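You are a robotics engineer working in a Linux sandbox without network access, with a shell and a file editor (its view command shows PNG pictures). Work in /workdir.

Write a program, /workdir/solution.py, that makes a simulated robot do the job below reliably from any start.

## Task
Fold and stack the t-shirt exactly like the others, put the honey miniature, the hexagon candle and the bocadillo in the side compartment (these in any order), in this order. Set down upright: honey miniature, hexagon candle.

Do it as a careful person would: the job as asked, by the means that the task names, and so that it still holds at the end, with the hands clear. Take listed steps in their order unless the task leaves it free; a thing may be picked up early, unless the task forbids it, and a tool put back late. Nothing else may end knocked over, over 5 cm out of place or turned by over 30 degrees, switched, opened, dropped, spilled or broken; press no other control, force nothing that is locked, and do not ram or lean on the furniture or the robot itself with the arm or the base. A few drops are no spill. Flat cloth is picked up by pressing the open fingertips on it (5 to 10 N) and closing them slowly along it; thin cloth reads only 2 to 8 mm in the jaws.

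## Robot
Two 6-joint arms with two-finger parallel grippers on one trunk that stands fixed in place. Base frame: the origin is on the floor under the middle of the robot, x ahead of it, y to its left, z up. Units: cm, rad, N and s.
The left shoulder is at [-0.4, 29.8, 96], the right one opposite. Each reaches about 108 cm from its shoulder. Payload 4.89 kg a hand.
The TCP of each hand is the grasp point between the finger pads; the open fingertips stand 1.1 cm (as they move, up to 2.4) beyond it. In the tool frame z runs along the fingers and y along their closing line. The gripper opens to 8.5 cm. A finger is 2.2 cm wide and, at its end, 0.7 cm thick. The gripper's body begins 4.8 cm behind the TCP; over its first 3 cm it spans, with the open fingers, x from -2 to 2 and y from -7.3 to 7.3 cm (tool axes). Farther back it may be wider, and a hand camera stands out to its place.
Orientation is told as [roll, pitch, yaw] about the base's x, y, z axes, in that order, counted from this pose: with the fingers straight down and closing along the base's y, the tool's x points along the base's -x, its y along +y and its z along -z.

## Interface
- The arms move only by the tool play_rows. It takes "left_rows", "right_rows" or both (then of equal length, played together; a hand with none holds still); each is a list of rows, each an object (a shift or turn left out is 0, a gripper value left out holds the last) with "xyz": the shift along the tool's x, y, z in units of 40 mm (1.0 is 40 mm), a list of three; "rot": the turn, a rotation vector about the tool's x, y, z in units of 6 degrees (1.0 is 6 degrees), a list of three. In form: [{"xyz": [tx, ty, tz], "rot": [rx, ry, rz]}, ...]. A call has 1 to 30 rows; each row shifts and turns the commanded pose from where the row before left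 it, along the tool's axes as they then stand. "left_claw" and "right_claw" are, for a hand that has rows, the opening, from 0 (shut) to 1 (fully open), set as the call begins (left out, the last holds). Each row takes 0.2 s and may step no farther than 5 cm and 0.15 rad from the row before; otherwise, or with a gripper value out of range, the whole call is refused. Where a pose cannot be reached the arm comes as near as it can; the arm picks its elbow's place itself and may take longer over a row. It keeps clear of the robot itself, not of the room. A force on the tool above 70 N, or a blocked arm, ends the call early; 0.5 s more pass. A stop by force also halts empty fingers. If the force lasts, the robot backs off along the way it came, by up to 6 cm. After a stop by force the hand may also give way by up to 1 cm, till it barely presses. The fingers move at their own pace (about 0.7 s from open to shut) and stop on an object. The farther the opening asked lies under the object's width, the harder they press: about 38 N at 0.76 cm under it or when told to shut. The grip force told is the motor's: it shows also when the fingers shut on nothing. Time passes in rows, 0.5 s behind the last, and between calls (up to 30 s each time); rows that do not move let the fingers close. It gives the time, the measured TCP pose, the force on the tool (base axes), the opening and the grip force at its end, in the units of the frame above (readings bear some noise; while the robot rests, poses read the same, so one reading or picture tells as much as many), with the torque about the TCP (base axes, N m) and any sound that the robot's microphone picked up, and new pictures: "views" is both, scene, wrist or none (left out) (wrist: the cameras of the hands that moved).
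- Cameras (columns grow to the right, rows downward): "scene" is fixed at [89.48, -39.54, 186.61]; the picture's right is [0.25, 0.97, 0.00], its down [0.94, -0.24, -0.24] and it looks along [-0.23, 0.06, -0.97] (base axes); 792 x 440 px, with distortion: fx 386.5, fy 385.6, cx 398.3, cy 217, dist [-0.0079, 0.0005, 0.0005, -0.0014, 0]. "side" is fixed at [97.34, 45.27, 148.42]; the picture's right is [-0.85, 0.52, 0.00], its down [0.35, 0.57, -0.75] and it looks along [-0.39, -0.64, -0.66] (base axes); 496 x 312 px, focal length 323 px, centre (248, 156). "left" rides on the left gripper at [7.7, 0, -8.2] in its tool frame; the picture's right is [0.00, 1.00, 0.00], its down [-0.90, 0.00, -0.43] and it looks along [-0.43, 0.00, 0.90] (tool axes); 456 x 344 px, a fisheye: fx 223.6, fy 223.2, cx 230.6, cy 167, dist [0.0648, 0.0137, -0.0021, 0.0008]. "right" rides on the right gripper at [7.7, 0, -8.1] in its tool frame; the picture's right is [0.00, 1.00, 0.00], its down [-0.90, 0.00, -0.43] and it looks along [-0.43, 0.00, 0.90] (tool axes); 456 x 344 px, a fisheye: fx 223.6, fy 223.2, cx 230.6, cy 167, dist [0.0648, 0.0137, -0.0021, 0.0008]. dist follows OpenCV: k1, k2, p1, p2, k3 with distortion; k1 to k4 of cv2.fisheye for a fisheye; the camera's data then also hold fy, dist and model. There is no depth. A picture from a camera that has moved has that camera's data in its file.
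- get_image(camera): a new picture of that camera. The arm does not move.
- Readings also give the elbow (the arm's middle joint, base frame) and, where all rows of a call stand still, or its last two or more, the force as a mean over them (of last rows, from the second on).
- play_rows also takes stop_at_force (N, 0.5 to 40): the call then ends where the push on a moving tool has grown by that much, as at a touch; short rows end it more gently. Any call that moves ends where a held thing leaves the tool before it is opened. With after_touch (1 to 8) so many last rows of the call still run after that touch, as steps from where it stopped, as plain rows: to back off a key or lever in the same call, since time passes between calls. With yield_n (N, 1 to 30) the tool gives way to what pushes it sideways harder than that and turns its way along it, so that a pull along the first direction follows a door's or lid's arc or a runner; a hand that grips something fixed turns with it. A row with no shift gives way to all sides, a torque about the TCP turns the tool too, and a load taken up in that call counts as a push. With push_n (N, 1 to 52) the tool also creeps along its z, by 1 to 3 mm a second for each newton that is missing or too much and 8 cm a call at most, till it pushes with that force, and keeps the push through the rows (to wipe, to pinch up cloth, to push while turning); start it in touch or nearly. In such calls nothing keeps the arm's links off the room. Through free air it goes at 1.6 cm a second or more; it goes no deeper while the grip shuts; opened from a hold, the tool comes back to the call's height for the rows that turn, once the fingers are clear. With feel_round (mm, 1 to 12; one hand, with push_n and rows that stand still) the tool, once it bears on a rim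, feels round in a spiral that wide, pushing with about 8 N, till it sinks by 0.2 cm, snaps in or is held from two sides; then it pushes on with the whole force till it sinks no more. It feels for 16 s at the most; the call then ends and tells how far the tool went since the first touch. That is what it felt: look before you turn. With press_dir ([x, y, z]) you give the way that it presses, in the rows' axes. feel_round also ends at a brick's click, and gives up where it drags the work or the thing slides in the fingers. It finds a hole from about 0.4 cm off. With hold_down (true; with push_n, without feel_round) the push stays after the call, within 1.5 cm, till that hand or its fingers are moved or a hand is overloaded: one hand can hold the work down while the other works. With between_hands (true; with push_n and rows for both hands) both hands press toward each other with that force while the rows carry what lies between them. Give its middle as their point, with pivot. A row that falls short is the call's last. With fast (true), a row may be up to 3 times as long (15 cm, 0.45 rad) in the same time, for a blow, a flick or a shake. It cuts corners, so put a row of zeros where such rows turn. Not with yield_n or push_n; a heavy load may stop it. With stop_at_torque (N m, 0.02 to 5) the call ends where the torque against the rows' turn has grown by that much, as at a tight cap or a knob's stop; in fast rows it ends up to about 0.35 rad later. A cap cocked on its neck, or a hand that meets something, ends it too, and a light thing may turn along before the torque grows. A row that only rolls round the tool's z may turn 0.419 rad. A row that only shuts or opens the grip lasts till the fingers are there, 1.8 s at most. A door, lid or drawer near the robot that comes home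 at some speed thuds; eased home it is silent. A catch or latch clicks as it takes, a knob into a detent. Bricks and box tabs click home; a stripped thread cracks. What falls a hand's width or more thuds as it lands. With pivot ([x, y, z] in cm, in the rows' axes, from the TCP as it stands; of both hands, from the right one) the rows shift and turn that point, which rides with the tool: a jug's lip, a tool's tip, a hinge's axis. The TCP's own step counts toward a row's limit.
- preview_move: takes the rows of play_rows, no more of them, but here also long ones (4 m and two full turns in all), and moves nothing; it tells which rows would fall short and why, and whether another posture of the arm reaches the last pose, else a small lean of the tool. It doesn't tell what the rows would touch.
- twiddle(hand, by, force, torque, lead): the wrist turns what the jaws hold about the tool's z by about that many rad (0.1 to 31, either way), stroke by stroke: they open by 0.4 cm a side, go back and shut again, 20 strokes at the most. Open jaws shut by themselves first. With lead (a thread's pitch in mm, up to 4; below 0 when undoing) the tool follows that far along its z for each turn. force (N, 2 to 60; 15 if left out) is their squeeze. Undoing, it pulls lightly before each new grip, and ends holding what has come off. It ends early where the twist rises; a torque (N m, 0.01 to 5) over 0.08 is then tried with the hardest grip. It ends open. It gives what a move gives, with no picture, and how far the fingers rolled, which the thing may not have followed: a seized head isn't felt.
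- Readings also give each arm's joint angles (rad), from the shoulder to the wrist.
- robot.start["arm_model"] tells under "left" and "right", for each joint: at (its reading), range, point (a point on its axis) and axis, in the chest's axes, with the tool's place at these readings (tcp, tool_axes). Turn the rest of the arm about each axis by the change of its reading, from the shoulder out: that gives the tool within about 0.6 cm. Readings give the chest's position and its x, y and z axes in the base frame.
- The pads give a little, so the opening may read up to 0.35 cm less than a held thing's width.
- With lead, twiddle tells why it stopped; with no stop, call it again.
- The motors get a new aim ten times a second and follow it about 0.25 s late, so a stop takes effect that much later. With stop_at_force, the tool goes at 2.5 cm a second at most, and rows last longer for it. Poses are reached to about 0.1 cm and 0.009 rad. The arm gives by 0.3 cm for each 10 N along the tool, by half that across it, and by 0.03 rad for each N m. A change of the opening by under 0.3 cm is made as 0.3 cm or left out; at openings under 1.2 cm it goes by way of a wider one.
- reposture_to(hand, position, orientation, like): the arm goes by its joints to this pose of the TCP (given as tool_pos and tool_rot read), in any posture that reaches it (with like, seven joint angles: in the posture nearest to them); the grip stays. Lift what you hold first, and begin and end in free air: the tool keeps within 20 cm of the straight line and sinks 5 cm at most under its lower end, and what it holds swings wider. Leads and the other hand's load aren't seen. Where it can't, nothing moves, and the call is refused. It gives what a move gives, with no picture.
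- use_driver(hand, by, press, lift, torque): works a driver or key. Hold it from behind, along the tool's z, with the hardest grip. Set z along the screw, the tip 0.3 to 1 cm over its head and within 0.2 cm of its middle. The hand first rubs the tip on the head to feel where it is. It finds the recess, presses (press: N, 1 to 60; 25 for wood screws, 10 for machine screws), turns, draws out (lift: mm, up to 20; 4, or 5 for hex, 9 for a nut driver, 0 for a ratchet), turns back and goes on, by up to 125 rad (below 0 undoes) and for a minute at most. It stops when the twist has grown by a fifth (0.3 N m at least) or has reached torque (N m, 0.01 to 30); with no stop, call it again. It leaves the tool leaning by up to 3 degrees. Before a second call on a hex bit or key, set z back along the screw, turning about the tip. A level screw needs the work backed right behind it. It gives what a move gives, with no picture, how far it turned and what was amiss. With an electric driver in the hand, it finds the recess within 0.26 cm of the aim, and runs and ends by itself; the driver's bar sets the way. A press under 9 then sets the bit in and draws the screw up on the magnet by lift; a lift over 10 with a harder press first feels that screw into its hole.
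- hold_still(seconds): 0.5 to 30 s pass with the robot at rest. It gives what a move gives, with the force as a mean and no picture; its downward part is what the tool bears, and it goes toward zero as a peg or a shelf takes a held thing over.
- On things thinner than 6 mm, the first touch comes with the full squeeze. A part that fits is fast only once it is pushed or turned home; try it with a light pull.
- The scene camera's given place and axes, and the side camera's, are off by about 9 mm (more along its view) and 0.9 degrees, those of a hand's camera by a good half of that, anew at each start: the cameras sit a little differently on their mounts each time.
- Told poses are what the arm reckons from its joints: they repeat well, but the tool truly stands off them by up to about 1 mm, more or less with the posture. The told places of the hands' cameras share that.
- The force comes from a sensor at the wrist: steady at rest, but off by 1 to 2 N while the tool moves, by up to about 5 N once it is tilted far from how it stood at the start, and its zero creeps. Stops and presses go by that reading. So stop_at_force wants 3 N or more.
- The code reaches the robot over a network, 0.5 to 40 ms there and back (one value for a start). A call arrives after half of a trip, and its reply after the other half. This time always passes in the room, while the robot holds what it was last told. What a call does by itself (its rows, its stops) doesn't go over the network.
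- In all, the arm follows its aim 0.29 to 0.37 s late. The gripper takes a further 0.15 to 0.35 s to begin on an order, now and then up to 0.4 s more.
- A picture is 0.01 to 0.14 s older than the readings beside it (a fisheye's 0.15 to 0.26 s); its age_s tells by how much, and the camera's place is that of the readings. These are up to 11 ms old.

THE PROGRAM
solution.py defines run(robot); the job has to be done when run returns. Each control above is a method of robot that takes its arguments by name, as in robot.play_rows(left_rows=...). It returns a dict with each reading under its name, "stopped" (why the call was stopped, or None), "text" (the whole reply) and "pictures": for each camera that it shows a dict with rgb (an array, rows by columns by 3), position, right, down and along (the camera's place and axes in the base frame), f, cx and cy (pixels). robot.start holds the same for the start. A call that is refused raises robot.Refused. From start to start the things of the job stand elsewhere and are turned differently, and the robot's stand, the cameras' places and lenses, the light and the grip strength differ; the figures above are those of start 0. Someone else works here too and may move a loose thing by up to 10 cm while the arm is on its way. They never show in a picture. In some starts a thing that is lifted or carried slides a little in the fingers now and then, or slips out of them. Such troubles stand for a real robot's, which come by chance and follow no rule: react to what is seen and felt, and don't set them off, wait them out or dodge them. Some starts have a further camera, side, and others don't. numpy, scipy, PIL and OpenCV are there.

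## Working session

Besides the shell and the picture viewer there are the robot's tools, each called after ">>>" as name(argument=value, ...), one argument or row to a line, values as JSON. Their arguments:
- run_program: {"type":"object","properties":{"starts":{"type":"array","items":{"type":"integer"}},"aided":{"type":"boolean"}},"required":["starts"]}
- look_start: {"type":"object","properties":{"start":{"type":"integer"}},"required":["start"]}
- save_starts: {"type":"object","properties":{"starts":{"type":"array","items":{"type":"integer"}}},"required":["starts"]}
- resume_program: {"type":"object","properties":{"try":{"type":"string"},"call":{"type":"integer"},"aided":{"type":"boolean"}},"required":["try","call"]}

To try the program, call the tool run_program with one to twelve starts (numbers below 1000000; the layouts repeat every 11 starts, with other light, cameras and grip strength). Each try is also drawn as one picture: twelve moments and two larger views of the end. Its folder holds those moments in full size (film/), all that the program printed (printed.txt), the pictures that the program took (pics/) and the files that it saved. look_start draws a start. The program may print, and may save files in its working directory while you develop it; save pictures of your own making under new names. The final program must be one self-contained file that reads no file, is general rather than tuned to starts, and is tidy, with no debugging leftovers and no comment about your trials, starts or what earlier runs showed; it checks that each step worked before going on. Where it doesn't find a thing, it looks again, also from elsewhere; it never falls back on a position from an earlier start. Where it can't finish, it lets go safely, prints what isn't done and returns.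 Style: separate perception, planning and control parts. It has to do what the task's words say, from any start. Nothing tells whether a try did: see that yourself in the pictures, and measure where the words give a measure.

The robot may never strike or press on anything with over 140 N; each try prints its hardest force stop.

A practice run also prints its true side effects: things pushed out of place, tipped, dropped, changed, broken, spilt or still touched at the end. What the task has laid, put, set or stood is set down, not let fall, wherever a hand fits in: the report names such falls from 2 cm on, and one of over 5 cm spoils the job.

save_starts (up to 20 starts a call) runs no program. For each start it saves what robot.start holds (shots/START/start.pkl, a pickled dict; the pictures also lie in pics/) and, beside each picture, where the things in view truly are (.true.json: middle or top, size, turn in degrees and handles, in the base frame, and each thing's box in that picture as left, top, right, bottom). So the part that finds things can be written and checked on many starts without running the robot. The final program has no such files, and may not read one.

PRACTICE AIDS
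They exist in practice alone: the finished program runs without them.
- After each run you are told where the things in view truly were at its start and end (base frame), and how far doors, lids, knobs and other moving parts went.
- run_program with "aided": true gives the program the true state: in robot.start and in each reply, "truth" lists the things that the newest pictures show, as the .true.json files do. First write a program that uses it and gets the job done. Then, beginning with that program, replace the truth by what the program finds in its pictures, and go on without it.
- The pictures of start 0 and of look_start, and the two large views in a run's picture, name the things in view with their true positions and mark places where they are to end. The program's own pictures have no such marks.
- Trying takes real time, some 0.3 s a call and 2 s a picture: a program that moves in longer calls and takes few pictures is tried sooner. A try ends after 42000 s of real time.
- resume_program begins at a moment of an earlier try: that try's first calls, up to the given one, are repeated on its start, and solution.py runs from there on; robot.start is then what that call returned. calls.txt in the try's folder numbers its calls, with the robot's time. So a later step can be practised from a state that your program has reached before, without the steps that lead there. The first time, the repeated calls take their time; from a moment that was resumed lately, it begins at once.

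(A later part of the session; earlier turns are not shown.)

```bash
cd /workdir/dev; ls; wc -l src/*.py; cat tweak.py; cat dryall.sh
```

```text
__pycache__
build.py
cal13.pkl
crop.py
ctl.py
data.py
dry.py
dryall.sh
e1.py
e2.py
e3.py
exp.py
exp10.py
exp11.py
exp12.py
exp5.py
exp8.py
exp9.py
fake.py
fp14.pkl
geo.py
hang.py
hangs.pkl
harness.py
kin.py
lay.py
layouts.pkl
main.py
mont.py
mot.py
moved.py
raw.py
rep.py
sheet.py
site2.py
site3.py
site_.py
src
src_015
src_017
sub.py
t1.py
t10.py
t11.py
t12.py
t13.py
t14.py
t15.py
t16.py
t17.py
t18.py
t19.py
t2.py
t20.py
t21.py
t22.py
t23.py
t24.py
t25.py
t26.py
t27.py
t28.py
t29.py
t3.py
t30.py
t31.py
t32.py
t33.py
t34.py
t35.py
t36.py
t37.py
t38.py
t39.py
t4.py
t40.py
t41.py
t42.py
t43.py
t44.py
t5.py
t6.py
t7.py
t8.py
t9.py
trk.py
tweak.py
world13.pkl
world17.pkl
   87 src/10_head.py
  120 src/20_geometry.py
  103 src/30_camera.py
  149 src/40_layout.py
   91 src/50_shirt_eyes.py
   48 src/55_gift_eyes.py
  301 src/60_planning.py
  141 src/70_control.py
  169 src/80_scene.py
  304 src/85_shirt.py
  116 src/90_gifts.py
 1629 total
import inspect, numpy as np
SNAPS = ('stretch',)
def limit(M, p, latest):
    f = M.ShirtFolder.take_up
    def take_up(self):
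        if p.last['clock'] > latest: raise M.Setback('dev limit')
        return f(self)
    M.ShirtFolder.take_up = take_up
def after_stretch(M, caller, action):
    st = M.Arms.stretch
    def stretch(self, *a):
        st(self, *a)
        if any(f.function == caller for f in inspect.stack()[:4]): action(self)
    M.Arms.stretch = stretch
def once(f):
    done = []
    def g(*a):
        if not done: done.append(1); f(*a)
    return g
def gift_only(M, p, hover=True):
    def fold(self):
        if hover:
            hand, q = M.loose_pinch(M.sleeve_grip(self.scene.find_shirt()), self.scene.hamper)
            self.arms.go({hand: q + M.UP * 14}, {hand: q + M.UP * 9}, pace=M.BRISK, jaws=4); p.get_image(hand, 'hover')
        self.mover.bring(M.working_place(self.scene.hamper, self.scene.table, self.scene.gift_places, self.sites), 2.5)
        self.on_pile = True; return True
    M.ShirtFolder.fold = fold
def apply(M, start, p):
    if start >= 1000: gift_only(M, p); return
for m in ${@:-up down bad flip short untidy}; do ( python dry.py $m > /tmp/dry_$m.txt 2>&1 ) & done; wait
for m in ${@:-up down bad flip short untidy}; do echo == $m; grep -v "^Done\|Setback with the shirt: it does not lie face up\|fold is not neat\|cannot be pinched" /tmp/dry_$m.txt | sed 's/layout //; s/ clock /:/; s/ calls.*//' | tr '\n' ';' | cut -c1-1200; echo; done
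```

```bash
cd /workdir/dev; cat src/10_head.py src/20_geometry.py src/30_camera.py src/40_layout.py
```

```text
"""Fold a t-shirt onto its pile in a gift hamper, then put three gifts into the hamper's side compartment.

The shirt is hung from a sleeve, stretched along its diagonal and dragged out flat, which lays the
shoulders bare. Held by the shoulders it is laid double on the pile, then lifted along one side line
and laid down again so that both sides fold under. The gifts follow one by one.

Parts: geometry, perception, planning, control, and the job itself. Units: cm, rad, N.
A pose is [x, y, z, yaw, lean_x, lean_y] of the shut fingertips; the lean is the way they point.
"""
from collections import namedtuple
from itertools import product

import cv2
import numpy as np
from scipy import ndimage
from scipy.optimize import least_squares
from scipy.spatial.transform import Rotation

HANDS = ("left", "right")
OTHER = {"left": "right", "right": "left"}
SIDE = {"left": 1, "right": -1}
ARM_BASE = {"left": np.array([6.0, 42.0, 96.0]), "right": np.array([6.0, -42.0, 96.0])}
FINGERS_DOWN = np.diag([-1.0, 1.0, -1.0])
TIP = 2.45                                  # shut fingertips beyond the TCP
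OPEN = 8.5
CAMERA_MOUNT = np.array([7.7, 0.0, -8.15])  # in the tool frame
UP = np.array([0.0, 0.0, 1.0, 0.0, 0.0, 0.0])

TABLE_Z = 74.5
RIM_Z = TABLE_Z + 3.6
HAMPER_FLOOR_Z = TABLE_Z + 0.6
BOARD_Z = TABLE_Z + 0.8
HAMPER_SIZE = (36.0, 28.0)
DIVIDER_X = 7.9                             # from the hamper's middle toward the side compartment
COMPARTMENT_X = 12.7
PILE_HALF = (9.45, 11.3)
LOGO_DEPTH = 0.5                            # a folded shirt's top sags this far below its edges
LOGO_AT = np.array([-0.2, -0.85])           # the chest print, from the middle of a folded shirt
NECK_Y = 44.0                               # shirt frame: the hem lies at y = 0
CHEST_Y = 32.0
GOOD_COLLAR = 0.45                          # mean misfit of a shoulder line that lies flat
SHOULDER_X = 14.5
SHOULDER_JAWS = 3.4
SHOULDER_BITE = 2.2                         # how far in from the shoulder line the inner finger comes down
DIAGONAL = {"right": np.array([-22.6, 34.1]), "left": np.array([15.4, 3.1])}    # a sleeve's tip and the far hem corner
HANG_SKEW = 0.588                           # how far askew the shirt hangs from its diagonal
CATCH_Z = 105.5                             # where the hanging shirt's lowest point is seen and caught best
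LAY_RUN = 29.0                              # how far the hands travel as they lay it out
LAY_DRIFT = (0.5, -3.2, 0.0)                # the shift and turn by which they drag it along
FIRM_CLOTH = 0.13                           # jaw openings: a firm pinch of cloth, and more than cloth can be
THICKEST_CLOTH = 1.6


def regular_polygon(radius, corners):
    angles = np.arange(corners) * 2 * np.pi / corners
    return radius * np.c_[np.cos(angles), np.sin(angles)]


# A gift's outline is that of its top; the jaws close along its y, where it is `width` wide.
# Its sign tells yellow (+1) from red (-1); its favour makes up for corners that blur in a picture.
GiftKind = namedtuple("GiftKind", "name sign outline symmetry width height favour")
GIFT_KINDS = (
    GiftKind("honey miniature", 1, regular_polygon(1.95, 36), 0.0, 4.2, 5.7, 0.0),
    GiftKind("hexagon candle", 1, regular_polygon(2.08, 6), np.pi / 3, 3.6, 5.0, 0.08),
    GiftKind("bocadillo", -1, np.array([(-2.5, -1.7), (2.5, -1.7), (2.5, 1.7), (-2.5, 1.7)]), np.pi, 3.4, 2.6, 0.0),
)
Gift = namedtuple("Gift", "kind place angle score")
Spot = namedtuple("Spot", "sign place")
Footprint = namedtuple("Footprint", "middle outline")
Grip = namedtuple("Grip", "place inward on_sleeve")     # where to take up the loose shirt

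# Longest shift and turn in a row, and over how many rows corners are rounded off.
Pace = namedtuple("Pace", "step turn smooth")
BRISK = Pace(11, 0.35, 2)
PLAIN = Pace(4.8, 0.14, 1)
SWAYLESS = Pace(7, 0.25, 5.5)
LOWERING = Pace(3.3, 0.14, 1.7)
LAYING = Pace(2.6, 0.2, 1.5)
CARRYING = Pace(4, 0.3, 2)
SLIDING = Pace(1.6, 0.04, 4)
FEELING = Pace(0.3, 0.14, 1)


class Setback(Exception):
    """A step did not work out; the job may take another run at it."""


# ======================================================================================
# Geometry
# ======================================================================================

def unit(v):
    v = np.asarray(v, float)
    return v / max(np.linalg.norm(v), 1e-9)


def heading(angle):
    return np.array([np.cos(angle), np.sin(angle)])


def azimuth(v):
    return float(np.arctan2(v[1], v[0]))


def wrap(angle, period=2 * np.pi):
    return (angle + period / 2) % period - period / 2


def distance(a, b):
    """Distance in plan."""
    return float(np.hypot(a[0] - b[0], a[1] - b[1]))


def shift(xy, z=0.0):
    """A pure shift, to be added to a pose."""
    return np.array([xy[0], xy[1], z, 0.0, 0.0, 0.0])


def rectangle(half_x, half_y):
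    return np.array([(-half_x, -half_y), (half_x, -half_y), (half_x, half_y), (-half_x, half_y)])


def along_outline(polygon, spacing):
    """Points along a closed polygon, and the outward normal at each (for a counter-clockwise one)."""
    points, normals = [], []
    for a, b in zip(polygon, np.roll(polygon, -1, 0)):
        count = max(1, int(round(np.linalg.norm(b - a) / spacing)))
        points += [a + (b - a) * (i + 0.5) / count for i in range(count)]
        normals += [unit([b[1] - a[1], a[0] - b[0]])] * count
    return np.array(points), np.array(normals)


def outside(polygon, points):
    """Signed distance of points from a convex polygon, positive outside."""
    points = np.asarray(points, float)
    edges = np.roll(polygon, -1, 0) - polygon
    lengths = np.linalg.norm(edges, axis=1)
    tangents = edges / lengths[:, None]
    normals = np.c_[tangents[:, 1], -tangents[:, 0]]
    normals *= np.sign(((polygon - polygon.mean(0)) * normals).sum(1))[:, None]
    across = points @ normals.T - (polygon * normals).sum(1)
    along = points @ tangents.T - (polygon * tangents).sum(1)
    gap = np.hypot(across, along - np.clip(along, 0, lengths)).min(-1)
    return np.where(across.max(-1) > 0, gap, -gap)


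def convex_hull(points, tolerance=0.0):
    hull = cv2.convexHull(np.asarray(points, np.float32))
    return cv2.approxPolyDP(hull, max(tolerance, 1e-3), True)[:, 0].astype(float)


class Frame:
    """A place and heading in plan. For a shirt lying face up, y runs from hem to collar."""

    def __init__(self, origin, angle):
        self.origin = np.array(origin[:2], float)
        self.angle = float(angle)
        self.x, self.y = heading(angle - np.pi / 2), heading(angle)

    def __call__(self, points):
        return self.origin + np.asarray(points, float) @ np.array([self.x, self.y])

    def local(self, points):
        return (np.asarray(points, float)[..., :2] - self.origin) @ np.array([self.x, self.y]).T

    def moved(self, x=0.0, y=0.0, turn=0.0):
        return Frame(self((x, y)), self.angle + turn)


BASE_FRAME = Frame((0, 0), np.pi / 2)
HAMPER_BOX = rectangle(*np.array(HAMPER_SIZE) / 2)
PILE_BOX = rectangle(*PILE_HALF)


def pose(xy, z, yaw, lean=0.0, toward=None):
    return np.r_[xy[0], xy[1], z, yaw, lean * heading(yaw if toward is None else toward)]


def tool_axes(p):
    lean, yaw = (cv2.Rodrigues(np.array(v, float))[0] for v in ([p[5], -p[4], 0], [0, 0, p[3]]))
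    return lean @ yaw @ FINGERS_DOWN


def tcp_of(p):
    axes = tool_axes(p)
    return p[:3] - axes[:, 2] * TIP, axes


def pose_of(position, roll_pitch_yaw, near_yaw):
    axes = Rotation.from_euler("xyz", roll_pitch_yaw).as_matrix() @ FINGERS_DOWN
    z = axes[:, 2]
    lean = unit(z[:2]) * np.arccos(np.clip(-z[2], -1, 1))
    upright = Rotation.from_rotvec([-lean[1], lean[0], 0]).as_matrix() @ axes @ FINGERS_DOWN
    return np.r_[position + z * TIP, near_yaw + wrap(azimuth(upright[:, 0]) - near_yaw), lean]


def finger_retreat(width):
    """How far the fingertips draw back as they open to this width."""
    return 1.35 * (width / OPEN) ** 2.4


def top_edge(x):
    """Height of a flat shirt's upper outline (collar, shoulder, sleeve) over its hem."""
    return np.interp(np.abs(x), [0, 2.5, 5.1, 7, 10, 15, 20, 24.5],
                     [43.2, 43.25, NECK_Y, 42.6, 41.3, 39.1, 35.4, 31.5])


# ======================================================================================
# Perception
# ======================================================================================

class Camera:
    """One picture with its camera model. `error` is the mount's turn and shift in the camera's own axes."""

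    def __init__(self, picture, error=None):
        self.picture = picture
        self.rgb = picture["rgb"]
        self.axes = np.array([picture["right"], picture["down"], picture["along"]], float)
        self.position = np.array(picture["position"], float)
        if error is not None:
            self.position = self.position + error[3:] @ self.axes
            self.axes = Rotation.from_rotvec(error[:3]).as_matrix() @ self.axes
        self.focal = np.array([picture["f"], picture.get("fy", picture["f"])], float)
        self.centre = np.array([picture["cx"], picture["cy"]], float)
        self.fisheye = picture.get("model") == "fisheye"
        self.dist = np.array(picture.get("dist", [0] * 5), float)

    def _bend(self, angle):
        return angle * np.polyval(np.r_[self.dist[3::-1], 1], angle * angle)

    def project(self, points):
        q = (np.asarray(points, float) - self.position) @ self.axes.T
        if self.fisheye:
            radius = np.hypot(q[..., 0], q[..., 1]) + 1e-9
            flat = q[..., :2] * (self._bend(np.minimum(np.arctan2(radius, q[..., 2]), 1.6)) / radius)[..., None]
        else:
            x, y = np.moveaxis(q[..., :2] / np.maximum(q[..., 2:], 1e-3), -1, 0)
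            k1, k2, p1, p2, k3 = self.dist
            r2 = np.minimum(x * x + y * y, 4)
            gain = 1 + r2 * (k1 + r2 * (k2 + r2 * k3))
            flat = np.stack([x * gain + 2 * p1 * x * y + p2 * (r2 + 2 * x * x),
                             y * gain + p1 * (r2 + 2 * y * y) + 2 * p2 * x * y], -1)
        return flat * self.focal + self.centre

    def rays(self, pixels):
        """Unit view directions through pixels of a hand's (fisheye) camera."""
        flat = (np.asarray(pixels, float) - self.centre) / self.focal
        radius = np.linalg.norm(flat, axis=-1, keepdims=True) + 1e-9
        angles = np.linspace(0, 1.6, 400)
        angle = np.interp(radius, self._bend(angles), angles)
        return np.concatenate([flat / radius * np.sin(angle), np.cos(angle)], -1) @ self.axes

    def behind_fingers(self, points):
        """Which points the open gripper hides from the camera that rides on it."""
        right, down, along = np.moveaxis((points - self.position) @ self.axes.T, -1, 0)
        to_fingers = (CAMERA_MOUNT[0] - 1.1) / np.maximum(0.9 * down + 0.43 * along, 1e-6)
        y, z = np.abs(right * to_fingers), CAMERA_MOUNT[2] + (0.9 * along - 0.43 * down) * to_fingers
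        return self.fisheye & ((z < 1.4) & (y > np.clip(3.8 + 0.3 * z, 2.7, 4)) & (y < 6.3 - z) | (z < -6))

    def colours(self):
        """Log colour: differences between its channels hardly change with light and shade."""
        return np.log(cv2.GaussianBlur(self.rgb.astype(np.float32), (0, 0), 0.7) + 12)


class PlanView:
    """A picture redrawn as a map of the level plane at height z, over a box in a frame."""

    def __init__(self, camera, frame, box, z, cell):
        self.frame, self.cell, self.corner = frame, cell, np.array([box[0], box[2]], float)
        self.grid = np.stack(np.meshgrid(np.arange(box[0], box[1], cell), np.arange(box[2], box[3], cell),
                                         indexing="ij"), -1)
        points = np.dstack([frame(self.grid), np.full(self.grid.shape[:2], z)])
        pixels = camera.project(points).astype(np.float32)
        rows, columns = camera.rgb.shape[:2]
        self.seen = ((pixels >= 1) & (pixels <= (columns - 2, rows - 2))).all(-1) & ~camera.behind_fingers(points)
        colours = cv2.remap(camera.colours(), pixels[..., 0], pixels[..., 1], cv2.INTER_LINEAR,
                            borderMode=cv2.BORDER_REPLICATE)
        red, green, blue = np.moveaxis(colours, -1, 0)
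        self.yellowness = np.where(self.seen, 2 * green - red - blue, 0)
        self.warmth = np.where(self.seen, red - blue, 0)
        self.greenness = np.where(self.seen, green - red, -0.3)
        self.brightness = (red + green) / 2

    def sample(self, field, points):
        index = np.moveaxis((np.asarray(points) - self.corner) / self.cell, -1, 0)
        return ndimage.map_coordinates(field, index, order=1, mode="nearest")

    def blur(self, field, sigma):
        return cv2.GaussianBlur(field.astype(np.float32), (0, 0), sigma / self.cell)

    def disc(self, radius):
        size = 2 * int(round(radius / self.cell)) + 1
        return cv2.getStructuringElement(cv2.MORPH_ELLIPSE, (size, size))

    def opened(self, mask, radius):
        return cv2.morphologyEx(mask.astype(np.uint8), cv2.MORPH_OPEN, self.disc(radius)) > 0

    def closed(self, mask, radius):
        return cv2.morphologyEx(mask.astype(np.uint8), cv2.MORPH_CLOSE, self.disc(radius)) > 0

    def blobs(self, mask, least_area):
        """Connected parts of a mask, the largest first."""
        labels, count = ndimage.label(mask)
        areas = np.bincount(labels.ravel(), minlength=count + 1)[1:] * self.cell ** 2
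        return [labels == i + 1 for i in np.argsort(-areas) if areas[i] >= least_area]

    def signed_distance(self, mask):
        return (ndimage.distance_transform_edt(~mask) - ndimage.distance_transform_edt(mask)) * self.cell


ROOM_BOX = (15, 155, -125, 115)
CLOTH_YELLOW = 0.4                          # yellowness: cloth about 0.7, wood 0.1, floor tiles -0.3
GLARE = np.log(235 + 12)                    # a brightness at which colours wash out


def best_placement(cost, start, spans, steps, rounds=3):
    """Grid search of cost(rows of [x, y, turn]) round a start, finer with each round."""
    best, spans, steps = np.array(start, float), np.array(spans, float), np.array(steps, float)
    for _ in range(rounds):
        ranges = [np.arange(-round(span / step), round(span / step) + 1) * step for span, step in zip(spans, steps)]
        trials = best + np.stack(np.meshgrid(*ranges), -1).reshape(-1, 3)
        costs = cost(trials)
        best = trials[costs.argmin()]
        spans, steps = steps * (spans > 0), steps / 3
    return best, float(costs.min())


def placed(points, placements):
    """Template points under each of the placements [x, y, turn]."""
    cos, sin = np.cos(placements[:, 2:]), np.sin(placements[:, 2:])
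    return np.stack([placements[:, :1] + cos * points[:, 0] - sin * points[:, 1],
                     placements[:, 1:2] + sin * points[:, 0] + cos * points[:, 1]], -1)


def cloth_mask(view):
    """Where the view shows shirt cloth; the threshold settles midway between cloth and surroundings."""
    values, level = view.yellowness[view.seen], CLOTH_YELLOW
    for _ in range(4):
        if min((values > level).sum(), (values <= level).sum()) < 20:
            break
        level = np.clip((np.median(values[values > level]) + np.percentile(values[values <= level], 70)) / 2, 0.3, 0.5)
    return ndimage.binary_fill_holes(view.yellowness > level)


def find_logo(view, cloth):
    """Middle of the round green print on the chest (in the view's frame), or None."""
    inner = ndimage.distance_transform_edt(cloth) * view.cell > 2.0
    if not inner.any():
        return None

    def drop(field):
        return view.blur(field * cloth, 3) / np.maximum(view.blur(cloth, 3), 1e-3) - field

    darker = drop(view.brightness)
    ring = np.clip(np.minimum(darker, drop(view.warmth)), 0, 0.25) * cloth
    response = np.where(inner, view.blur(ring, 1.6), 0)
    if response.max() < 0.045:
        return None
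    disc = np.clip(np.minimum(darker, drop(view.warmth + view.greenness)) - 0.03, 0, 0.1)
    centre = view.grid.reshape(-1, 2)[response.argmax()]
    for _ in range(4):
        weight = disc * (np.linalg.norm(view.grid - centre, axis=-1) < 3.1)
        if weight.any():
            centre = np.average(view.grid.reshape(-1, 2), 0, weight.ravel())
    return centre


def spot_pile(cameras):
    """Rough place of the pile: the most rectangular patch of cloth that has a logo in its middle."""
    found = []
    for camera in cameras:
        view = PlanView(camera, BASE_FRAME, ROOM_BOX, TABLE_Z + 4, 0.4)
        for blob in view.blobs(view.opened(ndimage.binary_fill_holes(view.yellowness > CLOTH_YELLOW), 1), 280):
            centre, sides, _ = cv2.minAreaRect(view.grid[blob].astype(np.float32))
            misfit = np.abs(np.sort(sides) - 2 * np.array(PILE_HALF)).sum()
            gaps = 1 - blob.sum() * view.cell ** 2 / np.prod(sides)
            logo = find_logo(view, blob) if misfit < 9 and gaps < 0.25 else None
            if logo is not None and distance(logo, centre) < 4.5:
                found.append((misfit + 30 * gaps, tuple(logo)))
    return np.array(min(found)[1]) if found else None


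def logo_point(camera, near, z):
    """Where a picture shows the logo of the cloth near a place, taken to lie at height z; or None."""
    view = PlanView(camera, Frame(near, np.pi / 2), (-12, 12, -12, 12), z, 0.15)
    centre = find_logo(view, ndimage.binary_fill_holes(view.yellowness > CLOTH_YELLOW))
    return None if centre is None else np.r_[view.frame(centre), z]


def calibrate(pictures, near, spread):
    """Mount error of a hand's camera, and the place of the pile's logo (known within `spread`), from pictures of it."""
    sightings = []
    for picture in pictures:
        camera = Camera(picture)
        point = logo_point(camera, near, near[2])
        if point is not None:
            sightings.append((picture, camera.project(point)))
    if len(sightings) < 4:
        return None

    def residuals(x):
        misses = [(Camera(picture, x[:6]).project(x[6:]) - pixel) / 0.4 for picture, pixel in sightings]
        return np.concatenate(misses + [x[:3] / 0.007, x[3:6] / 0.4, (x[6:] - near) / spread])

    fit = least_squares(residuals, np.r_[np.zeros(6), near], loss="soft_l1", f_scale=2, x_scale=[0.01] * 3 + [1] * 6)
    return fit.x[:6], fit.x[6:]


def folded_outline():
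    right = [(7.6, -10.7), (8.5, -9.6), (9.25, 8.6), (5.1, 11.0), (2.5, 10.2)]
    return np.array(right + [(-x, y) for x, y in right[::-1]])


def fit_pile(camera, logo):
    """Frame of the pile's top shirt, whose logo is known in space; and the misfit of its outline."""
    view = PlanView(camera, Frame(logo, np.pi / 2), (-20, 20, -20, 20), logo[2] - 0.4, 0.2)
    gap = view.signed_distance(view.opened(cloth_mask(view), 0.6))
    outline = along_outline(folded_outline(), 0.8)[0] - LOGO_AT

    def cost(placements):
        return np.minimum(np.abs(view.sample(gap, placed(outline, placements))), 1.5).mean(1)

    turn = best_placement(cost, (0, 0, 0), (0, 0, np.pi), (1, 1, 0.03), 1)[0]
    best, misfit = best_placement(cost, turn, (0.4, 0.4, 0.06), (0.2, 0.2, 0.02))
    return Frame(logo, np.pi / 2 + best[2]).moved(*-LOGO_AT), misfit


def fit_hamper(camera, guesses, reach=3.0, turn=0.12):
    """Frame of the hamper (x toward the side compartment) by its light rim and divider; and their contrast."""
    half_x, half_y = np.array(HAMPER_SIZE) / 2 - 0.4
    across = np.arange(-half_y + 1, half_y, 0.7)
    rim = np.vstack([along_outline(rectangle(half_x, half_y), 0.7)[0], np.c_[np.full_like(across, DIVIDER_X), across]])
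    fits = []
    for guess in guesses:
        extent = 24 + reach
        view = PlanView(camera, guess, (-extent, extent, -extent, extent), RIM_Z, 0.15)
        ridge = np.clip(view.blur(view.brightness, 0.25) - view.blur(view.brightness, 0.8), -0.08, 0.08) * view.seen
        best, cost = best_placement(lambda p: -view.sample(ridge, placed(rim, p)).mean(1),
                                    (0, 0, 0), (reach, reach, turn), (0.45, 0.45, 0.03))
        fits.append((guess.moved(*best), -cost))
    return max(fits, key=lambda fit: fit[1])


def find_table(cameras, inside):
    """Outline of the table top: wood in some picture, and in none a gap through which the floor shows."""
    wood = floor = False
    for camera in cameras:
        view = PlanView(camera, BASE_FRAME, ROOM_BOX, TABLE_Z, 0.7)
        steep = np.linalg.norm(view.grid - camera.position[:2], axis=-1) < 1.7 * (camera.position[2] - TABLE_Z)
        telling = steep & (view.warmth > 0.4)
        wood = wood | telling & (view.yellowness > -0.04)
        floor = floor | view.opened(telling & (view.yellowness < -0.15), 0.7)
    top = ndimage.binary_fill_holes(wood & ~view.closed(floor, 2))
    for blob in view.blobs(view.opened(top, 5), 1500):
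        if view.sample(blob.astype(float), np.array([inside[:2]]))[0] > 0.5:
            return convex_hull(view.grid[blob], 1.0)
    return None
```

```bash
cd /workdir/dev; cat src/50_shirt_eyes.py src/55_gift_eyes.py src/60_planning.py
```

```text
def spot_loose_cloth(cameras, table, pile):
    """Rough place of the shirt wherever it lies on the table beside the pile, or None."""
    votes = 0
    for camera in cameras:
        view = PlanView(camera, BASE_FRAME, ROOM_BOX, TABLE_Z + 3, 1.0)
        offset = np.linalg.norm(view.grid - camera.position[:2], axis=-1)
        steepness = np.cos(np.arctan2(offset, camera.position[2] - TABLE_Z))
        votes = votes + view.opened(view.yellowness > CLOTH_YELLOW, 3) * steepness ** 3
    free = (outside(table, view.grid) < 8) & (outside(pile(PILE_BOX), view.grid) > 5)
    votes = view.blur(votes * free, 5)
    return view.grid.reshape(-1, 2)[votes.argmax()] if votes.max() > 0.15 else None


def cloth_footprint(cameras, near, pile):
    """Outline of the loose cloth near a place, as far as all pictures agree that it covers the table; or None."""
    cloth, seen = True, False
    for camera in cameras:
        view = PlanView(camera, Frame(near, np.pi / 2), (-42, 42, -42, 42), TABLE_Z + 0.4, 0.25)
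        hidden = ~view.seen | (view.warmth < 0.25)
        cloth = cloth & (cloth_mask(view) | hidden | (view.brightness > GLARE))
        seen = seen | ~hidden
    places = view.frame(view.grid)
    blobs = view.blobs(view.opened(cloth & seen & (outside(pile(PILE_BOX), places) > 2), 0.6), 60)
    if not blobs:
        return None
    blob = min(blobs, key=lambda b: np.linalg.norm(view.grid[b], axis=1).min())
    return Footprint(places[blob].mean(0), places[blob & ~ndimage.binary_erosion(blob)])


def hanging_cloth(cameras, grip):
    """Points of the shirt that hangs from a grip: what looks like cloth from every side."""
    cell = 0.4
    across, heights = np.arange(-16, 16, cell), np.arange(-10, 30, cell)
    points = np.r_[grip[:2], CATCH_Z] + np.stack(np.meshgrid(across, across, heights, indexing="ij"), -1)
    solid = np.ones(points.shape[:3], bool)
    for camera in cameras:
        red, green, blue = np.moveaxis(camera.colours(), -1, 0)
        glaring = camera.rgb[..., :2].min(-1) > 225
        cloth = ndimage.binary_closing(ndimage.binary_opening(
            (2 * green - red - blue > 0.25) & (green - red < 0.03) | glaring, np.ones((3, 3))), np.ones((3, 3)))
        pixels = camera.project(points[solid])
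        solid[solid] = ndimage.map_coordinates(cloth.astype(np.uint8), pixels.T[::-1], order=0) > 0
    labels, count = ndimage.label(solid, np.ones((3, 3, 3)))
    if count == 0:
        return None
    cloth = points[labels == np.bincount(labels[solid]).argmax()]
    return cloth if len(cloth) * cell ** 3 > 8 else None


def lowest_point(cloth, grip):
    """The lowest tip of hanging cloth. From a sleeve's very end the other sleeve hangs as low as the hem, but nearer."""
    if grip[2] - cloth[:, 2].min() > 46:
        cloth = cloth[np.linalg.norm((cloth - cloth[(cloth[:, 2] - 0.2 * cloth[:, 0]).argmin()])[:, :2], axis=1) < 5]
    bottom = cloth[cloth[:, 2] < cloth[:, 2].min() + 0.9]
    lowest = bottom[bottom[:, 2] < bottom[:, 2].min() + 0.1]
    seed = lowest[np.linalg.norm(lowest - np.median(lowest, 0), axis=1).argmin()]
    return np.r_[bottom[np.linalg.norm(bottom - seed, axis=1) < 2.5, :2].mean(0), seed[2]]


def fit_collar(camera, expected, pile):
    """Frame of a shirt laid out near the expected one, by its shoulder line; its misfit; and whether it lies face up."""
    view = PlanView(camera, expected.moved(y=42), (-36, 36, -36, 24), TABLE_Z + 0.3, 0.2)
    cloth = view.opened(cloth_mask(view), 0.4)
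    gap = view.signed_distance(cloth)
    xs = np.r_[np.arange(-17, 17.1, 1.0), np.arange(-7, 7.1, 1.0)]
    edge = np.c_[xs, top_edge(xs) - 42]
    body = np.array([(x, y) for x in (-12, -6, 0, 6, 12) for y in (-5, -11)] + [(0, -17)])

    def cost(placements):
        return (np.minimum(np.abs(view.sample(gap, placed(edge, placements))), 1.5).mean(1)
                + np.clip(view.sample(gap, placed(body, placements)) + 1, 0, 3).mean(1))

    best, misfit = best_placement(cost, (0, 0, 0), (12, 12, 0.64), (0.8, 0.8, 0.08))
    shirt, places = view.frame.moved(*best).moved(y=-42), view.frame(view.grid)
    chest = (shirt if misfit < GOOD_COLLAR else expected)((0, CHEST_Y))
    near = (np.linalg.norm(places - chest, axis=-1) < 11) & (outside(pile(PILE_BOX), places) > 0)
    logo = find_logo(view, cloth & near)
    return shirt, misfit, logo is not None and distance(view.frame(logo), chest) < 7


def judge_fold(camera, pile, top):
    """How far the cloth sticks out past the pile's edges, and how far its logo lies from the one beneath."""
    view = PlanView(camera, pile, (-24, 24, -24, 24), top + 1.5, 0.2)
    cloth = view.opened(cloth_mask(view), 0.4)
    blobs = view.blobs(cloth, 200)
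    logo = logo_point(camera, pile(LOGO_AT), top + 2.5)
    if not blobs or logo is None:
        return np.inf, np.inf
    return float((np.abs(view.grid[blobs[0]]) - PILE_HALF).max()), distance(logo, pile(LOGO_AT))


def gift_sightings(camera, sign):
    """Places of small yellow (sign +1) or red (-1) patches that stand out against wood or slate."""
    z = TABLE_Z + 4 + sign
    extent = 0.85 * (camera.position[2] - z)
    view = PlanView(camera, Frame(camera.position, np.pi / 2), (-extent, extent, -extent, extent), z, 0.25)
    mask = view.yellowness > 0.33 if sign > 0 else view.closed(view.yellowness < -0.15, 0.5)
    return [view.frame(view.grid[blob].mean(0))
            for blob in view.blobs(view.opened(ndimage.binary_fill_holes(mask), 0.9), 5)
            if blob.sum() * view.cell ** 2 < 45
            and np.median(view.yellowness[np.abs(view.signed_distance(blob) - 1.1) < 0.4]) > -0.12]


def spot_gifts(cameras, table, pile):
    """Rough places of the gifts. Each must show in two pictures, since the lamp's glare hides some and feigns others."""
    spots = []
    for sign in (1, -1):
        groups = []
        for place in (place for camera in cameras for place in gift_sightings(camera, sign)):
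            if outside(table, place) < -1 and outside(pile(PILE_BOX), place) > 2.5:
                group = next((group for group in groups if distance(np.mean(group, 0), place) < 2.8), None)
                if group is None:
                    groups.append([place])
                else:
                    group.append(place)
        spots += [Spot(sign, np.mean(group, 0)) for group in sorted(groups, key=len, reverse=True) if len(group) > 1]
    return spots


def fit_gift(camera, sign, near, floor):
    """The gift standing near a place, by the outline of its top in a picture from straight above; or None."""
    fits = []
    for kind in GIFT_KINDS:
        if kind.sign != sign:
            continue
        view = PlanView(camera, Frame(near, np.pi / 2), (-8, 8, -8, 8), floor + kind.height, 0.1)
        colour = np.clip(sign * (view.yellowness - 0.12), 0, 0.4)
        points, normals = along_outline(kind.outline, 0.3)

        def cost(placements):
            inner, outer = (view.sample(colour, placed(points + normals * d, placements)) for d in (-0.22, 0.22))
            return -(inner - outer).mean(1) / 0.4

        best, score = best_placement(cost, (0, 0, 0), (3, 3, kind.symmetry / 2), (0.25, 0.25, 0.13))
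        fits.append(Gift(kind, view.frame(best[:2]), best[2], kind.favour - score))
    best = max(fits, key=lambda gift: gift.score)
    return best if best.score > 0.3 else None


# ======================================================================================
# Planning
# ======================================================================================

def radial(hand, xy):
    """Heading from an arm's base to a place."""
    return azimuth(np.asarray(xy)[:2] - ARM_BASE[hand][:2])


def radius(hand, points):
    return np.linalg.norm(np.asarray(points)[..., :2] - ARM_BASE[hand][:2], axis=-1)


def natural_yaw(hand, xy, yaw, period=2 * np.pi):
    """Of the yaws that serve equally well, the one that twists the wrist least."""
    return radial(hand, xy) + wrap(yaw - radial(hand, xy), period)


def arm_state(hand, p):
    """The reach that an arm has to spare at a pose, and its wrist's roll."""
    position, axes = tcp_of(p)
    wrist = position - 24.2 * axes[:, 2] - ARM_BASE[hand]
    plane = azimuth(wrist) + SIDE[hand] * np.arcsin(13.3 / max(np.hypot(*wrist[:2]), 14))
    normal = np.r_[heading(plane + np.pi / 2), 0]
    out = unit(np.cross(axes[:, 2], normal))
    spare = 81.6 - np.linalg.norm(wrist - 10 * out + SIDE[hand] * 13.3 * normal)
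    return spare, np.arctan2(axes[:, 1] @ out, -axes[:, 0] @ out)


def within_reach(hand, p):
    """The same place of the fingertips, with as much more outward lean and as much less twist as the arm needs."""
    if arm_state(hand, p)[0] < 0.7:
        outward = np.r_[0, 0, 0, 0, heading(radial(hand, p))]
        low, high = 0.0, max(0.0, 1.15 + (p[2] - 96) / 100 - p[4:] @ outward[4:])
        for _ in range(9):
            middle = (low + high) / 2
            low, high = (low, middle) if arm_state(hand, p + outward * middle)[0] >= 0.7 else (middle, high)
        p = p + outward * high
    twist = p[3] - radial(hand, p)
    roll = wrap(arm_state(hand, p)[1] + twist) - twist
    return p + np.r_[0, 0, 0, roll - np.clip(roll, -2.95, 2.95), 0, 0]


def pinch_pose(hand, xy, z, yaw, width, lean=0.0, play=1.3):
    """Both open fingertips on a surface at height z, as near to the wished yaw and lean as the arm can."""
    options = [(turn, tilt) for turn in np.arange(-play, play + 0.01, 0.1) for tilt in np.arange(-0.8, 0.81, 0.1)]
    for turn, tilt in sorted(options, key=lambda o: o[0] ** 2 + 2 * (o[1] - lean) ** 2):
        lift = 1.1 * abs(np.sin(tilt)) - finger_retreat(width) * np.cos(tilt)
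        p = pose(xy, z + lift, natural_yaw(hand, xy, yaw + turn), tilt)
        spare, roll = arm_state(hand, p)
        if spare > 1 and abs(roll) < 2.8 and arm_state(hand, p + 4 * UP)[0] > 1:
            return p
    return None


def camera_pose(hand, xy, z, turn=0.0, back=0.0, side=0.0, lean=0.0):
    """Fingertips at height z with the camera `back` short of straight above a place; from afar it leans to see it."""
    yaw = radial(hand, xy) + turn
    tips = Frame(xy, yaw)((side, CAMERA_MOUNT[0] - back))
    outward, excess = heading(radial(hand, tips)), radius(hand, tips) - np.clip(radius(hand, tips), 36, 98)
    p = pose(tips - excess * outward, z, yaw, lean)
    p[4:] += outward * np.arctan2(max(excess, 0), z - TABLE_Z + 6)
    return p


def hang_pose(hand, length):
    xy = (68, SIDE[hand] * 20)
    return pose(xy, CATCH_Z + length, -SIDE[hand] * 0.3, 1.25, radial(hand, xy))


def side_view(hand, top, turn, away):
    """A pose from which a hand sees the lower end of the shirt that hangs from `top`."""
    yaw = 1.1 * radial(hand, top) + SIDE[hand] * turn
    return pose(top[:2] + (2, 0) - away * heading(yaw), CATCH_Z + 0.5, yaw, 1.05)


def cloth_hold(hand, point, lean):
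    """A pose for holding one end of a line of cloth between the hands."""
    return pose(point, point[2], radial(hand, point) - SIDE[hand] * 0.5, lean)


def swing(aims, middle, across, span, slopes, leans):
    """Ways that turn the slack line between the hands about its middle, which travels to a new place."""
    start, ways = (aims["left"][:3] + aims["right"][:3]) / 2, []
    for share, slope, lean in zip(np.linspace(0, 1, len(slopes) + 1)[1:], slopes, leans):
        half = span / 2 * np.r_[across * np.cos(slope), np.sin(slope)]
        ways.append({hand: cloth_hold(hand, start + (middle - start) * share + SIDE[hand] * half, lean) for hand in HANDS})
    return ways


def trajectory(aims, ways, pace):
    """For each hand that the ways name, its poses row by row. The hands pass each way together."""
    hands = [hand for hand in HANDS if any(hand in way for way in ways)]
    poses, times, last = {hand: [aims[hand]] for hand in hands}, [0.0], dict(aims)
    for way in ways:
        change = {hand: way.get(hand, last[hand]) - last[hand] for hand in hands}
        parts = 1 + int(max(np.linalg.norm(c * [1, 1, 1, 10, 10, 10]) for c in change.values()) / 3)
        for share in np.arange(1, parts + 1) / parts:
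            rows = 1e-6
            for hand in hands:
                poses[hand].append(within_reach(hand, last[hand] + change[hand] * share))
                step = poses[hand][-1] - poses[hand][-2]
                turn = abs(step[3]) + np.linalg.norm(step[4:])
                rows = max(rows, (np.linalg.norm(step[:3]) + TIP * np.linalg.norm(step[4:])) / pace.step, turn / pace.turn)
            times.append(times[-1] + rows)
        last.update(way)
    ticks = np.linspace(0, times[-1], int(np.ceil(times[-1])) + 1)
    window = np.ones(int(np.ceil(pace.smooth)))
    window[[0, -1]] -= (len(window) - pace.smooth) / 2

    def rounded(values):
        padded = np.pad(np.interp(ticks, times, values), len(window) - 1, "edge")
        return np.convolve(padded, window / window.sum(), "valid")[1:]

    return {hand: np.apply_along_axis(rounded, 0, np.array(poses[hand])) for hand in hands}


def rows_along(start, poses):
    """The rows of play_rows that lead from a pose through others."""
    rows, (position, axes) = [], tcp_of(start)
    for next_position, next_axes in map(tcp_of, poses):
        rows.append({"xyz": (axes.T @ (next_position - position) / 4).tolist(),
                     "rot": (Rotation.from_matrix(axes.T @ next_axes).as_rotvec() / np.radians(6)).tolist()})
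        position, axes = next_position, next_axes
    return rows


def crowding(*margins):
    """A cost that grows steeply as any margin runs out; margins are summed over their last axis."""
    return sum(np.exp(-np.clip(margin, -30, 30) / 1.5).sum(-1) for margin in margins)


def placements(xs, ys, headings):
    return np.stack(np.meshgrid(xs, ys, np.radians(headings) - np.pi / 2), -1).reshape(-1, 3)


def seen_from(trials, points):
    """Points of the room in the axes of each of the placements."""
    offsets = np.asarray(points)[None] - trials[:, None, :2]
    cos, sin = np.cos(trials[:, 2:]), np.sin(trials[:, 2:])
    return np.stack([cos * offsets[..., 0] + sin * offsets[..., 1], cos * offsets[..., 1] - sin * offsets[..., 0]], -1)


class LaySites:
    """Places to lay the shirt out: its shoulders on bare table and within reach, its sweep clear of the gifts."""

    COLLAR = np.array([0.0, 41.0])
    SHOULDERS = [(-SHOULDER_X, 39.5), (SHOULDER_X, 39.5)]
    NECK = [(-7, 42), (0, 43), (7, 42)]
    CHEST = [(-20, 33), (-10, 33), (0, 33), (10, 33), (-3, 24), (10, 24)]
    BODY = [(15, 2), (24, 32), (-24, 32), (0, 14), (-15, 25)]
    SWEEP = np.array([(15, 2), (26, 33), (17.4, 42.7), (7.4, 47.2), (-3, 46.8), (-15, 40), (-25, 32)]) - COLLAR

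    def __init__(self, table, gifts, drift):
        lying = Frame(-self.COLLAR, np.pi / 2).moved(*drift)
        trials = placements(np.arange(25, 105.0), np.arange(-80, 60.0), np.arange(180, 269, 4))
        cost = 0.3 * (trials[:, 2] - np.radians(135)) ** 2
        for hand, shoulder, farthest in zip(("right", "left"), lying(self.SHOULDERS), (104, 108)):
            hold = DIAGONAL[hand] - self.COLLAR
            begin = hold + (LAY_RUN + 1) * heading(np.pi / 2 - HANG_SKEW)
            radii = radius(hand, placed(np.array([shoulder, hold, begin]), trials))
            cost += crowding((100, farthest, 110) - radii, radii[:, 2:] - 30)
        trials, cost = trials[cost < 3], cost[cost < 3]
        for points, margin in ((self.SHOULDERS, 3), (self.NECK, 0), (self.BODY, -5)):
            cost += crowding(-outside(table, placed(lying(points), trials)) - margin)
        if len(gifts):
            cost += crowding(outside(self.SWEEP, seen_from(trials, gifts)) - 4.2)
        best = np.argsort(cost)[:18000:3]
        self.trials, self.cost = trials[best], cost[best]
        self.points = placed(lying(self.SHOULDERS + self.NECK + self.CHEST), self.trials)

    def beside(self, hamper):
        """The frame in which to lay the shirt at the best site beside the hamper, and that site's cost."""
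        gaps = (np.abs(hamper.local(self.points)) - np.array(HAMPER_SIZE) / 2).max(-1)
        cost = self.cost + crowding(gaps[:, :5] - (5.5, 5.5, 1, 1, 1)) + 0.15 * (gaps[:, 5:] < 0).sum(1)
        x, y, turn = self.trials[cost.argmin()]
        return Frame((x, y), turn + np.pi / 2).moved(*-self.COLLAR), float(cost.min())


def pile_margin(hampers):
    """Reach to spare for folding on the pile, for each placement of the hamper."""
    left, *right = np.moveaxis(placed(np.array([(-17.2, -8.6), (5.3, 4.0), (-26, -12)]), hampers), 1, 0)
    return np.c_[107 - radius("left", left), (93, 98) - radius("right", right).T]


def as_placement(frame):
    return np.r_[frame.origin, frame.angle - np.pi / 2]


def hamper_route(start, goal, gifts):
    """Frames through which to slide the hamper so that it keeps clear of the gifts."""
    a, b = as_placement(start), as_placement(goal)
    b[2] = a[2] + wrap(b[2] - a[2])
    shares = np.linspace(0, 1, 12)[:, None]

    def path(via):
        return np.vstack([a + (via - a) * shares, via + (b - via) * shares[1:]])

    def cost(via):
        length = distance(a, via) + distance(via, b) + 10 * (abs(via[2] - a[2]) + abs(b[2] - via[2]))
        return length / 20 + (crowding(outside(HAMPER_BOX, seen_from(path(via), gifts)) - 6).max() if len(gifts) else 0)

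    detours = np.stack(np.meshgrid(np.arange(-15, 16, 3), np.arange(-15, 16, 3), (-0.3, 0, 0.3)), -1).reshape(-1, 3)
    return [Frame(p[:2], p[2] + np.pi / 2) for p in path(min((a + b) / 2 + detours, key=cost))]


def working_place(hamper, table, gifts, sites):
    """Where the hamper has to stand for both hands to fold on its pile, with room beside it to lay the shirt out."""
    here = as_placement(hamper)
    trials = placements(np.arange(45, 100, 2.5), np.arange(-30, 40, 2.5), np.arange(185, 236, 10))
    cost = crowding(pile_margin(trials), -outside(table, trials[:, None, :2]) - 11)
    cost += 0.03 * np.maximum(outside(table, placed(HAMPER_BOX, trials)), 0).sum(1)
    cost += 0.7 + np.linalg.norm(trials[:, :2] - here[:2], axis=1) / 150 + np.abs(wrap(trials[:, 2] - here[2])) / 4
    if len(gifts):
        cost += crowding(outside(HAMPER_BOX, seen_from(trials, gifts)) - 5.5)
    options = [(crowding(pile_margin(here[None]))[0], hamper)]
    options += [(cost[i], Frame(trials[i, :2], trials[i, 2] + np.pi / 2)) for i in np.argsort(cost)[:500]]
    return min(options, key=lambda option: option[0] + sites.beside(option[1])[1])[1]


def protruding_grip(footprint):
    """The point of a heap's outline that stands out most from the outline to either side."""
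    offsets, angles = footprint.outline - footprint.middle, np.radians(np.arange(0, 360, 5))
    ahead, left, right = ((offsets @ heading(angles + turn)).max(0) for turn in (0, 0.87, -0.87))
    outward = heading(angles[(2 * ahead - left - right).argmax()])
    return Grip(footprint.outline[(offsets @ outward).argmax()] - 1.2 * outward, -outward, False)


def sleeve_grip(footprint):
    """A dropped shirt's sleeves end at opposite ends of the heap; the one across from its point lays it face up."""
    across = protruding_grip(footprint).inward
    outward = heading(azimuth(across) - 0.4)
    tip = footprint.outline[(footprint.outline @ outward).argmax()]
    return Grip(Frame(tip, azimuth(outward))((0.2, -1.0)), -across, True)


def middle_grip(footprint):
    return Grip(footprint.middle, protruding_grip(footprint).inward, False)


def loose_pinch(grip, hamper):
    """The hand and the pose for a grip; none if it is out of reach or a wall of the hamper could get between the jaws."""
    gap = outside(hamper(HAMPER_BOX), grip.place)
    if gap > 3.2 or gap < -2.2 and hamper.local(grip.place)[0] < DIVIDER_X - 3:
        for hand in ("right", "left"):
            p = pinch_pose(hand, grip.place, TABLE_Z - 0.1, azimuth(-grip.inward), 4)
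            if p is not None:
                return hand, p
    return None, None


def catch_pose(hand, cloth, tip, bite):
    """Level fingers round the lowest tip of the hanging shirt, from the side where least other cloth gets between."""
    low = cloth[cloth[:, 2] < tip[2] + bite + 1.6]
    natural = 1.1 * radial(hand, tip)

    def cost(turn):
        across, ahead = Frame(tip, natural + turn).local(low).T
        foreign = (np.hypot(across, ahead) > 2.5) & (np.abs(across) < 5) & (ahead < 3.2)
        return 0.05 * foreign.sum() + abs(turn + SIDE[hand] * 0.4)

    yaw = natural + min(np.arange(-0.6, 0.51, 0.1) * SIDE[hand], key=cost)
    return pose(tip[:2] + 2.2 * heading(yaw), tip[2] + bite, yaw, np.pi / 2)


def shoulder_pinches(shirt, hamper):
    """For each hand, how far from the middle it pinches the shoulder line and its pose there; None if one can't."""
    pinches, width = {}, SHOULDER_JAWS
    for hand in HANDS:
        for clearance, x in product((2.8, 1.9), SHOULDER_X + np.array([0, -0.5, 0.5, -1, 1, -1.5, 1.5, -2, 2, -2.5, -3])):
            place = shirt((SIDE[hand] * x, top_edge(x) - SHOULDER_BITE + width / 2))
            if outside(hamper(HAMPER_BOX), place - shirt.y * width / 2) > clearance:
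                p = pinch_pose(hand, place, TABLE_Z - 0.05, azimuth(-SIDE[hand] * shirt.x), width, 0.1)
                if p is not None:
                    pinches[hand] = x, p + np.r_[0, 0, 0.05 * width, 0, -0.1 * shirt.y]
                    break
    return pinches if len(pinches) == 2 else None


def gift_yaw(hand, gift, neighbours, wished):
    """The yaw at which to take a gift: square to its sides, the fingers clear of its neighbours."""
    def cost(yaw):
        fingers = Frame(gift.place, yaw)([(-4, 0), (4, 0)])
        gaps = [np.linalg.norm(fingers - neighbour, axis=1) - 4 for neighbour in neighbours]
        return crowding(*gaps) + 0.1 * abs(yaw - wished)

    yaws = gift.angle + np.arange(0, np.pi - 0.01, gift.kind.symmetry or np.pi / 12)
    return min((natural_yaw(hand, gift.place, yaw, np.pi) for yaw in yaws), key=cost)


def low_route(start, goal, neighbours, pile):
    """A point through which to carry a gift just above the hamper's rim, past the pile and other gifts; and the cost."""
    vias = (start + goal) / 2 + np.stack(np.meshgrid(np.arange(-30, 31, 1.5), np.arange(-30, 31, 1.5)), -1).reshape(-1, 1, 2)
    shares = np.linspace(0.1, 1, 10)[:, None]
    paths = np.hstack([start + (vias - start) * shares, goal + (vias - goal) * shares])
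    gaps = [outside(pile(PILE_BOX), paths) - 6] + [np.linalg.norm(paths - n, axis=-1) - 6 for n in neighbours]
    cost = (np.linalg.norm(vias - start, axis=-1) + np.linalg.norm(vias - goal, axis=-1))[:, 0]
    cost += 8 * crowding(np.min(gaps, -1).T)
    return vias[cost.argmin(), 0], float(cost.min())
```

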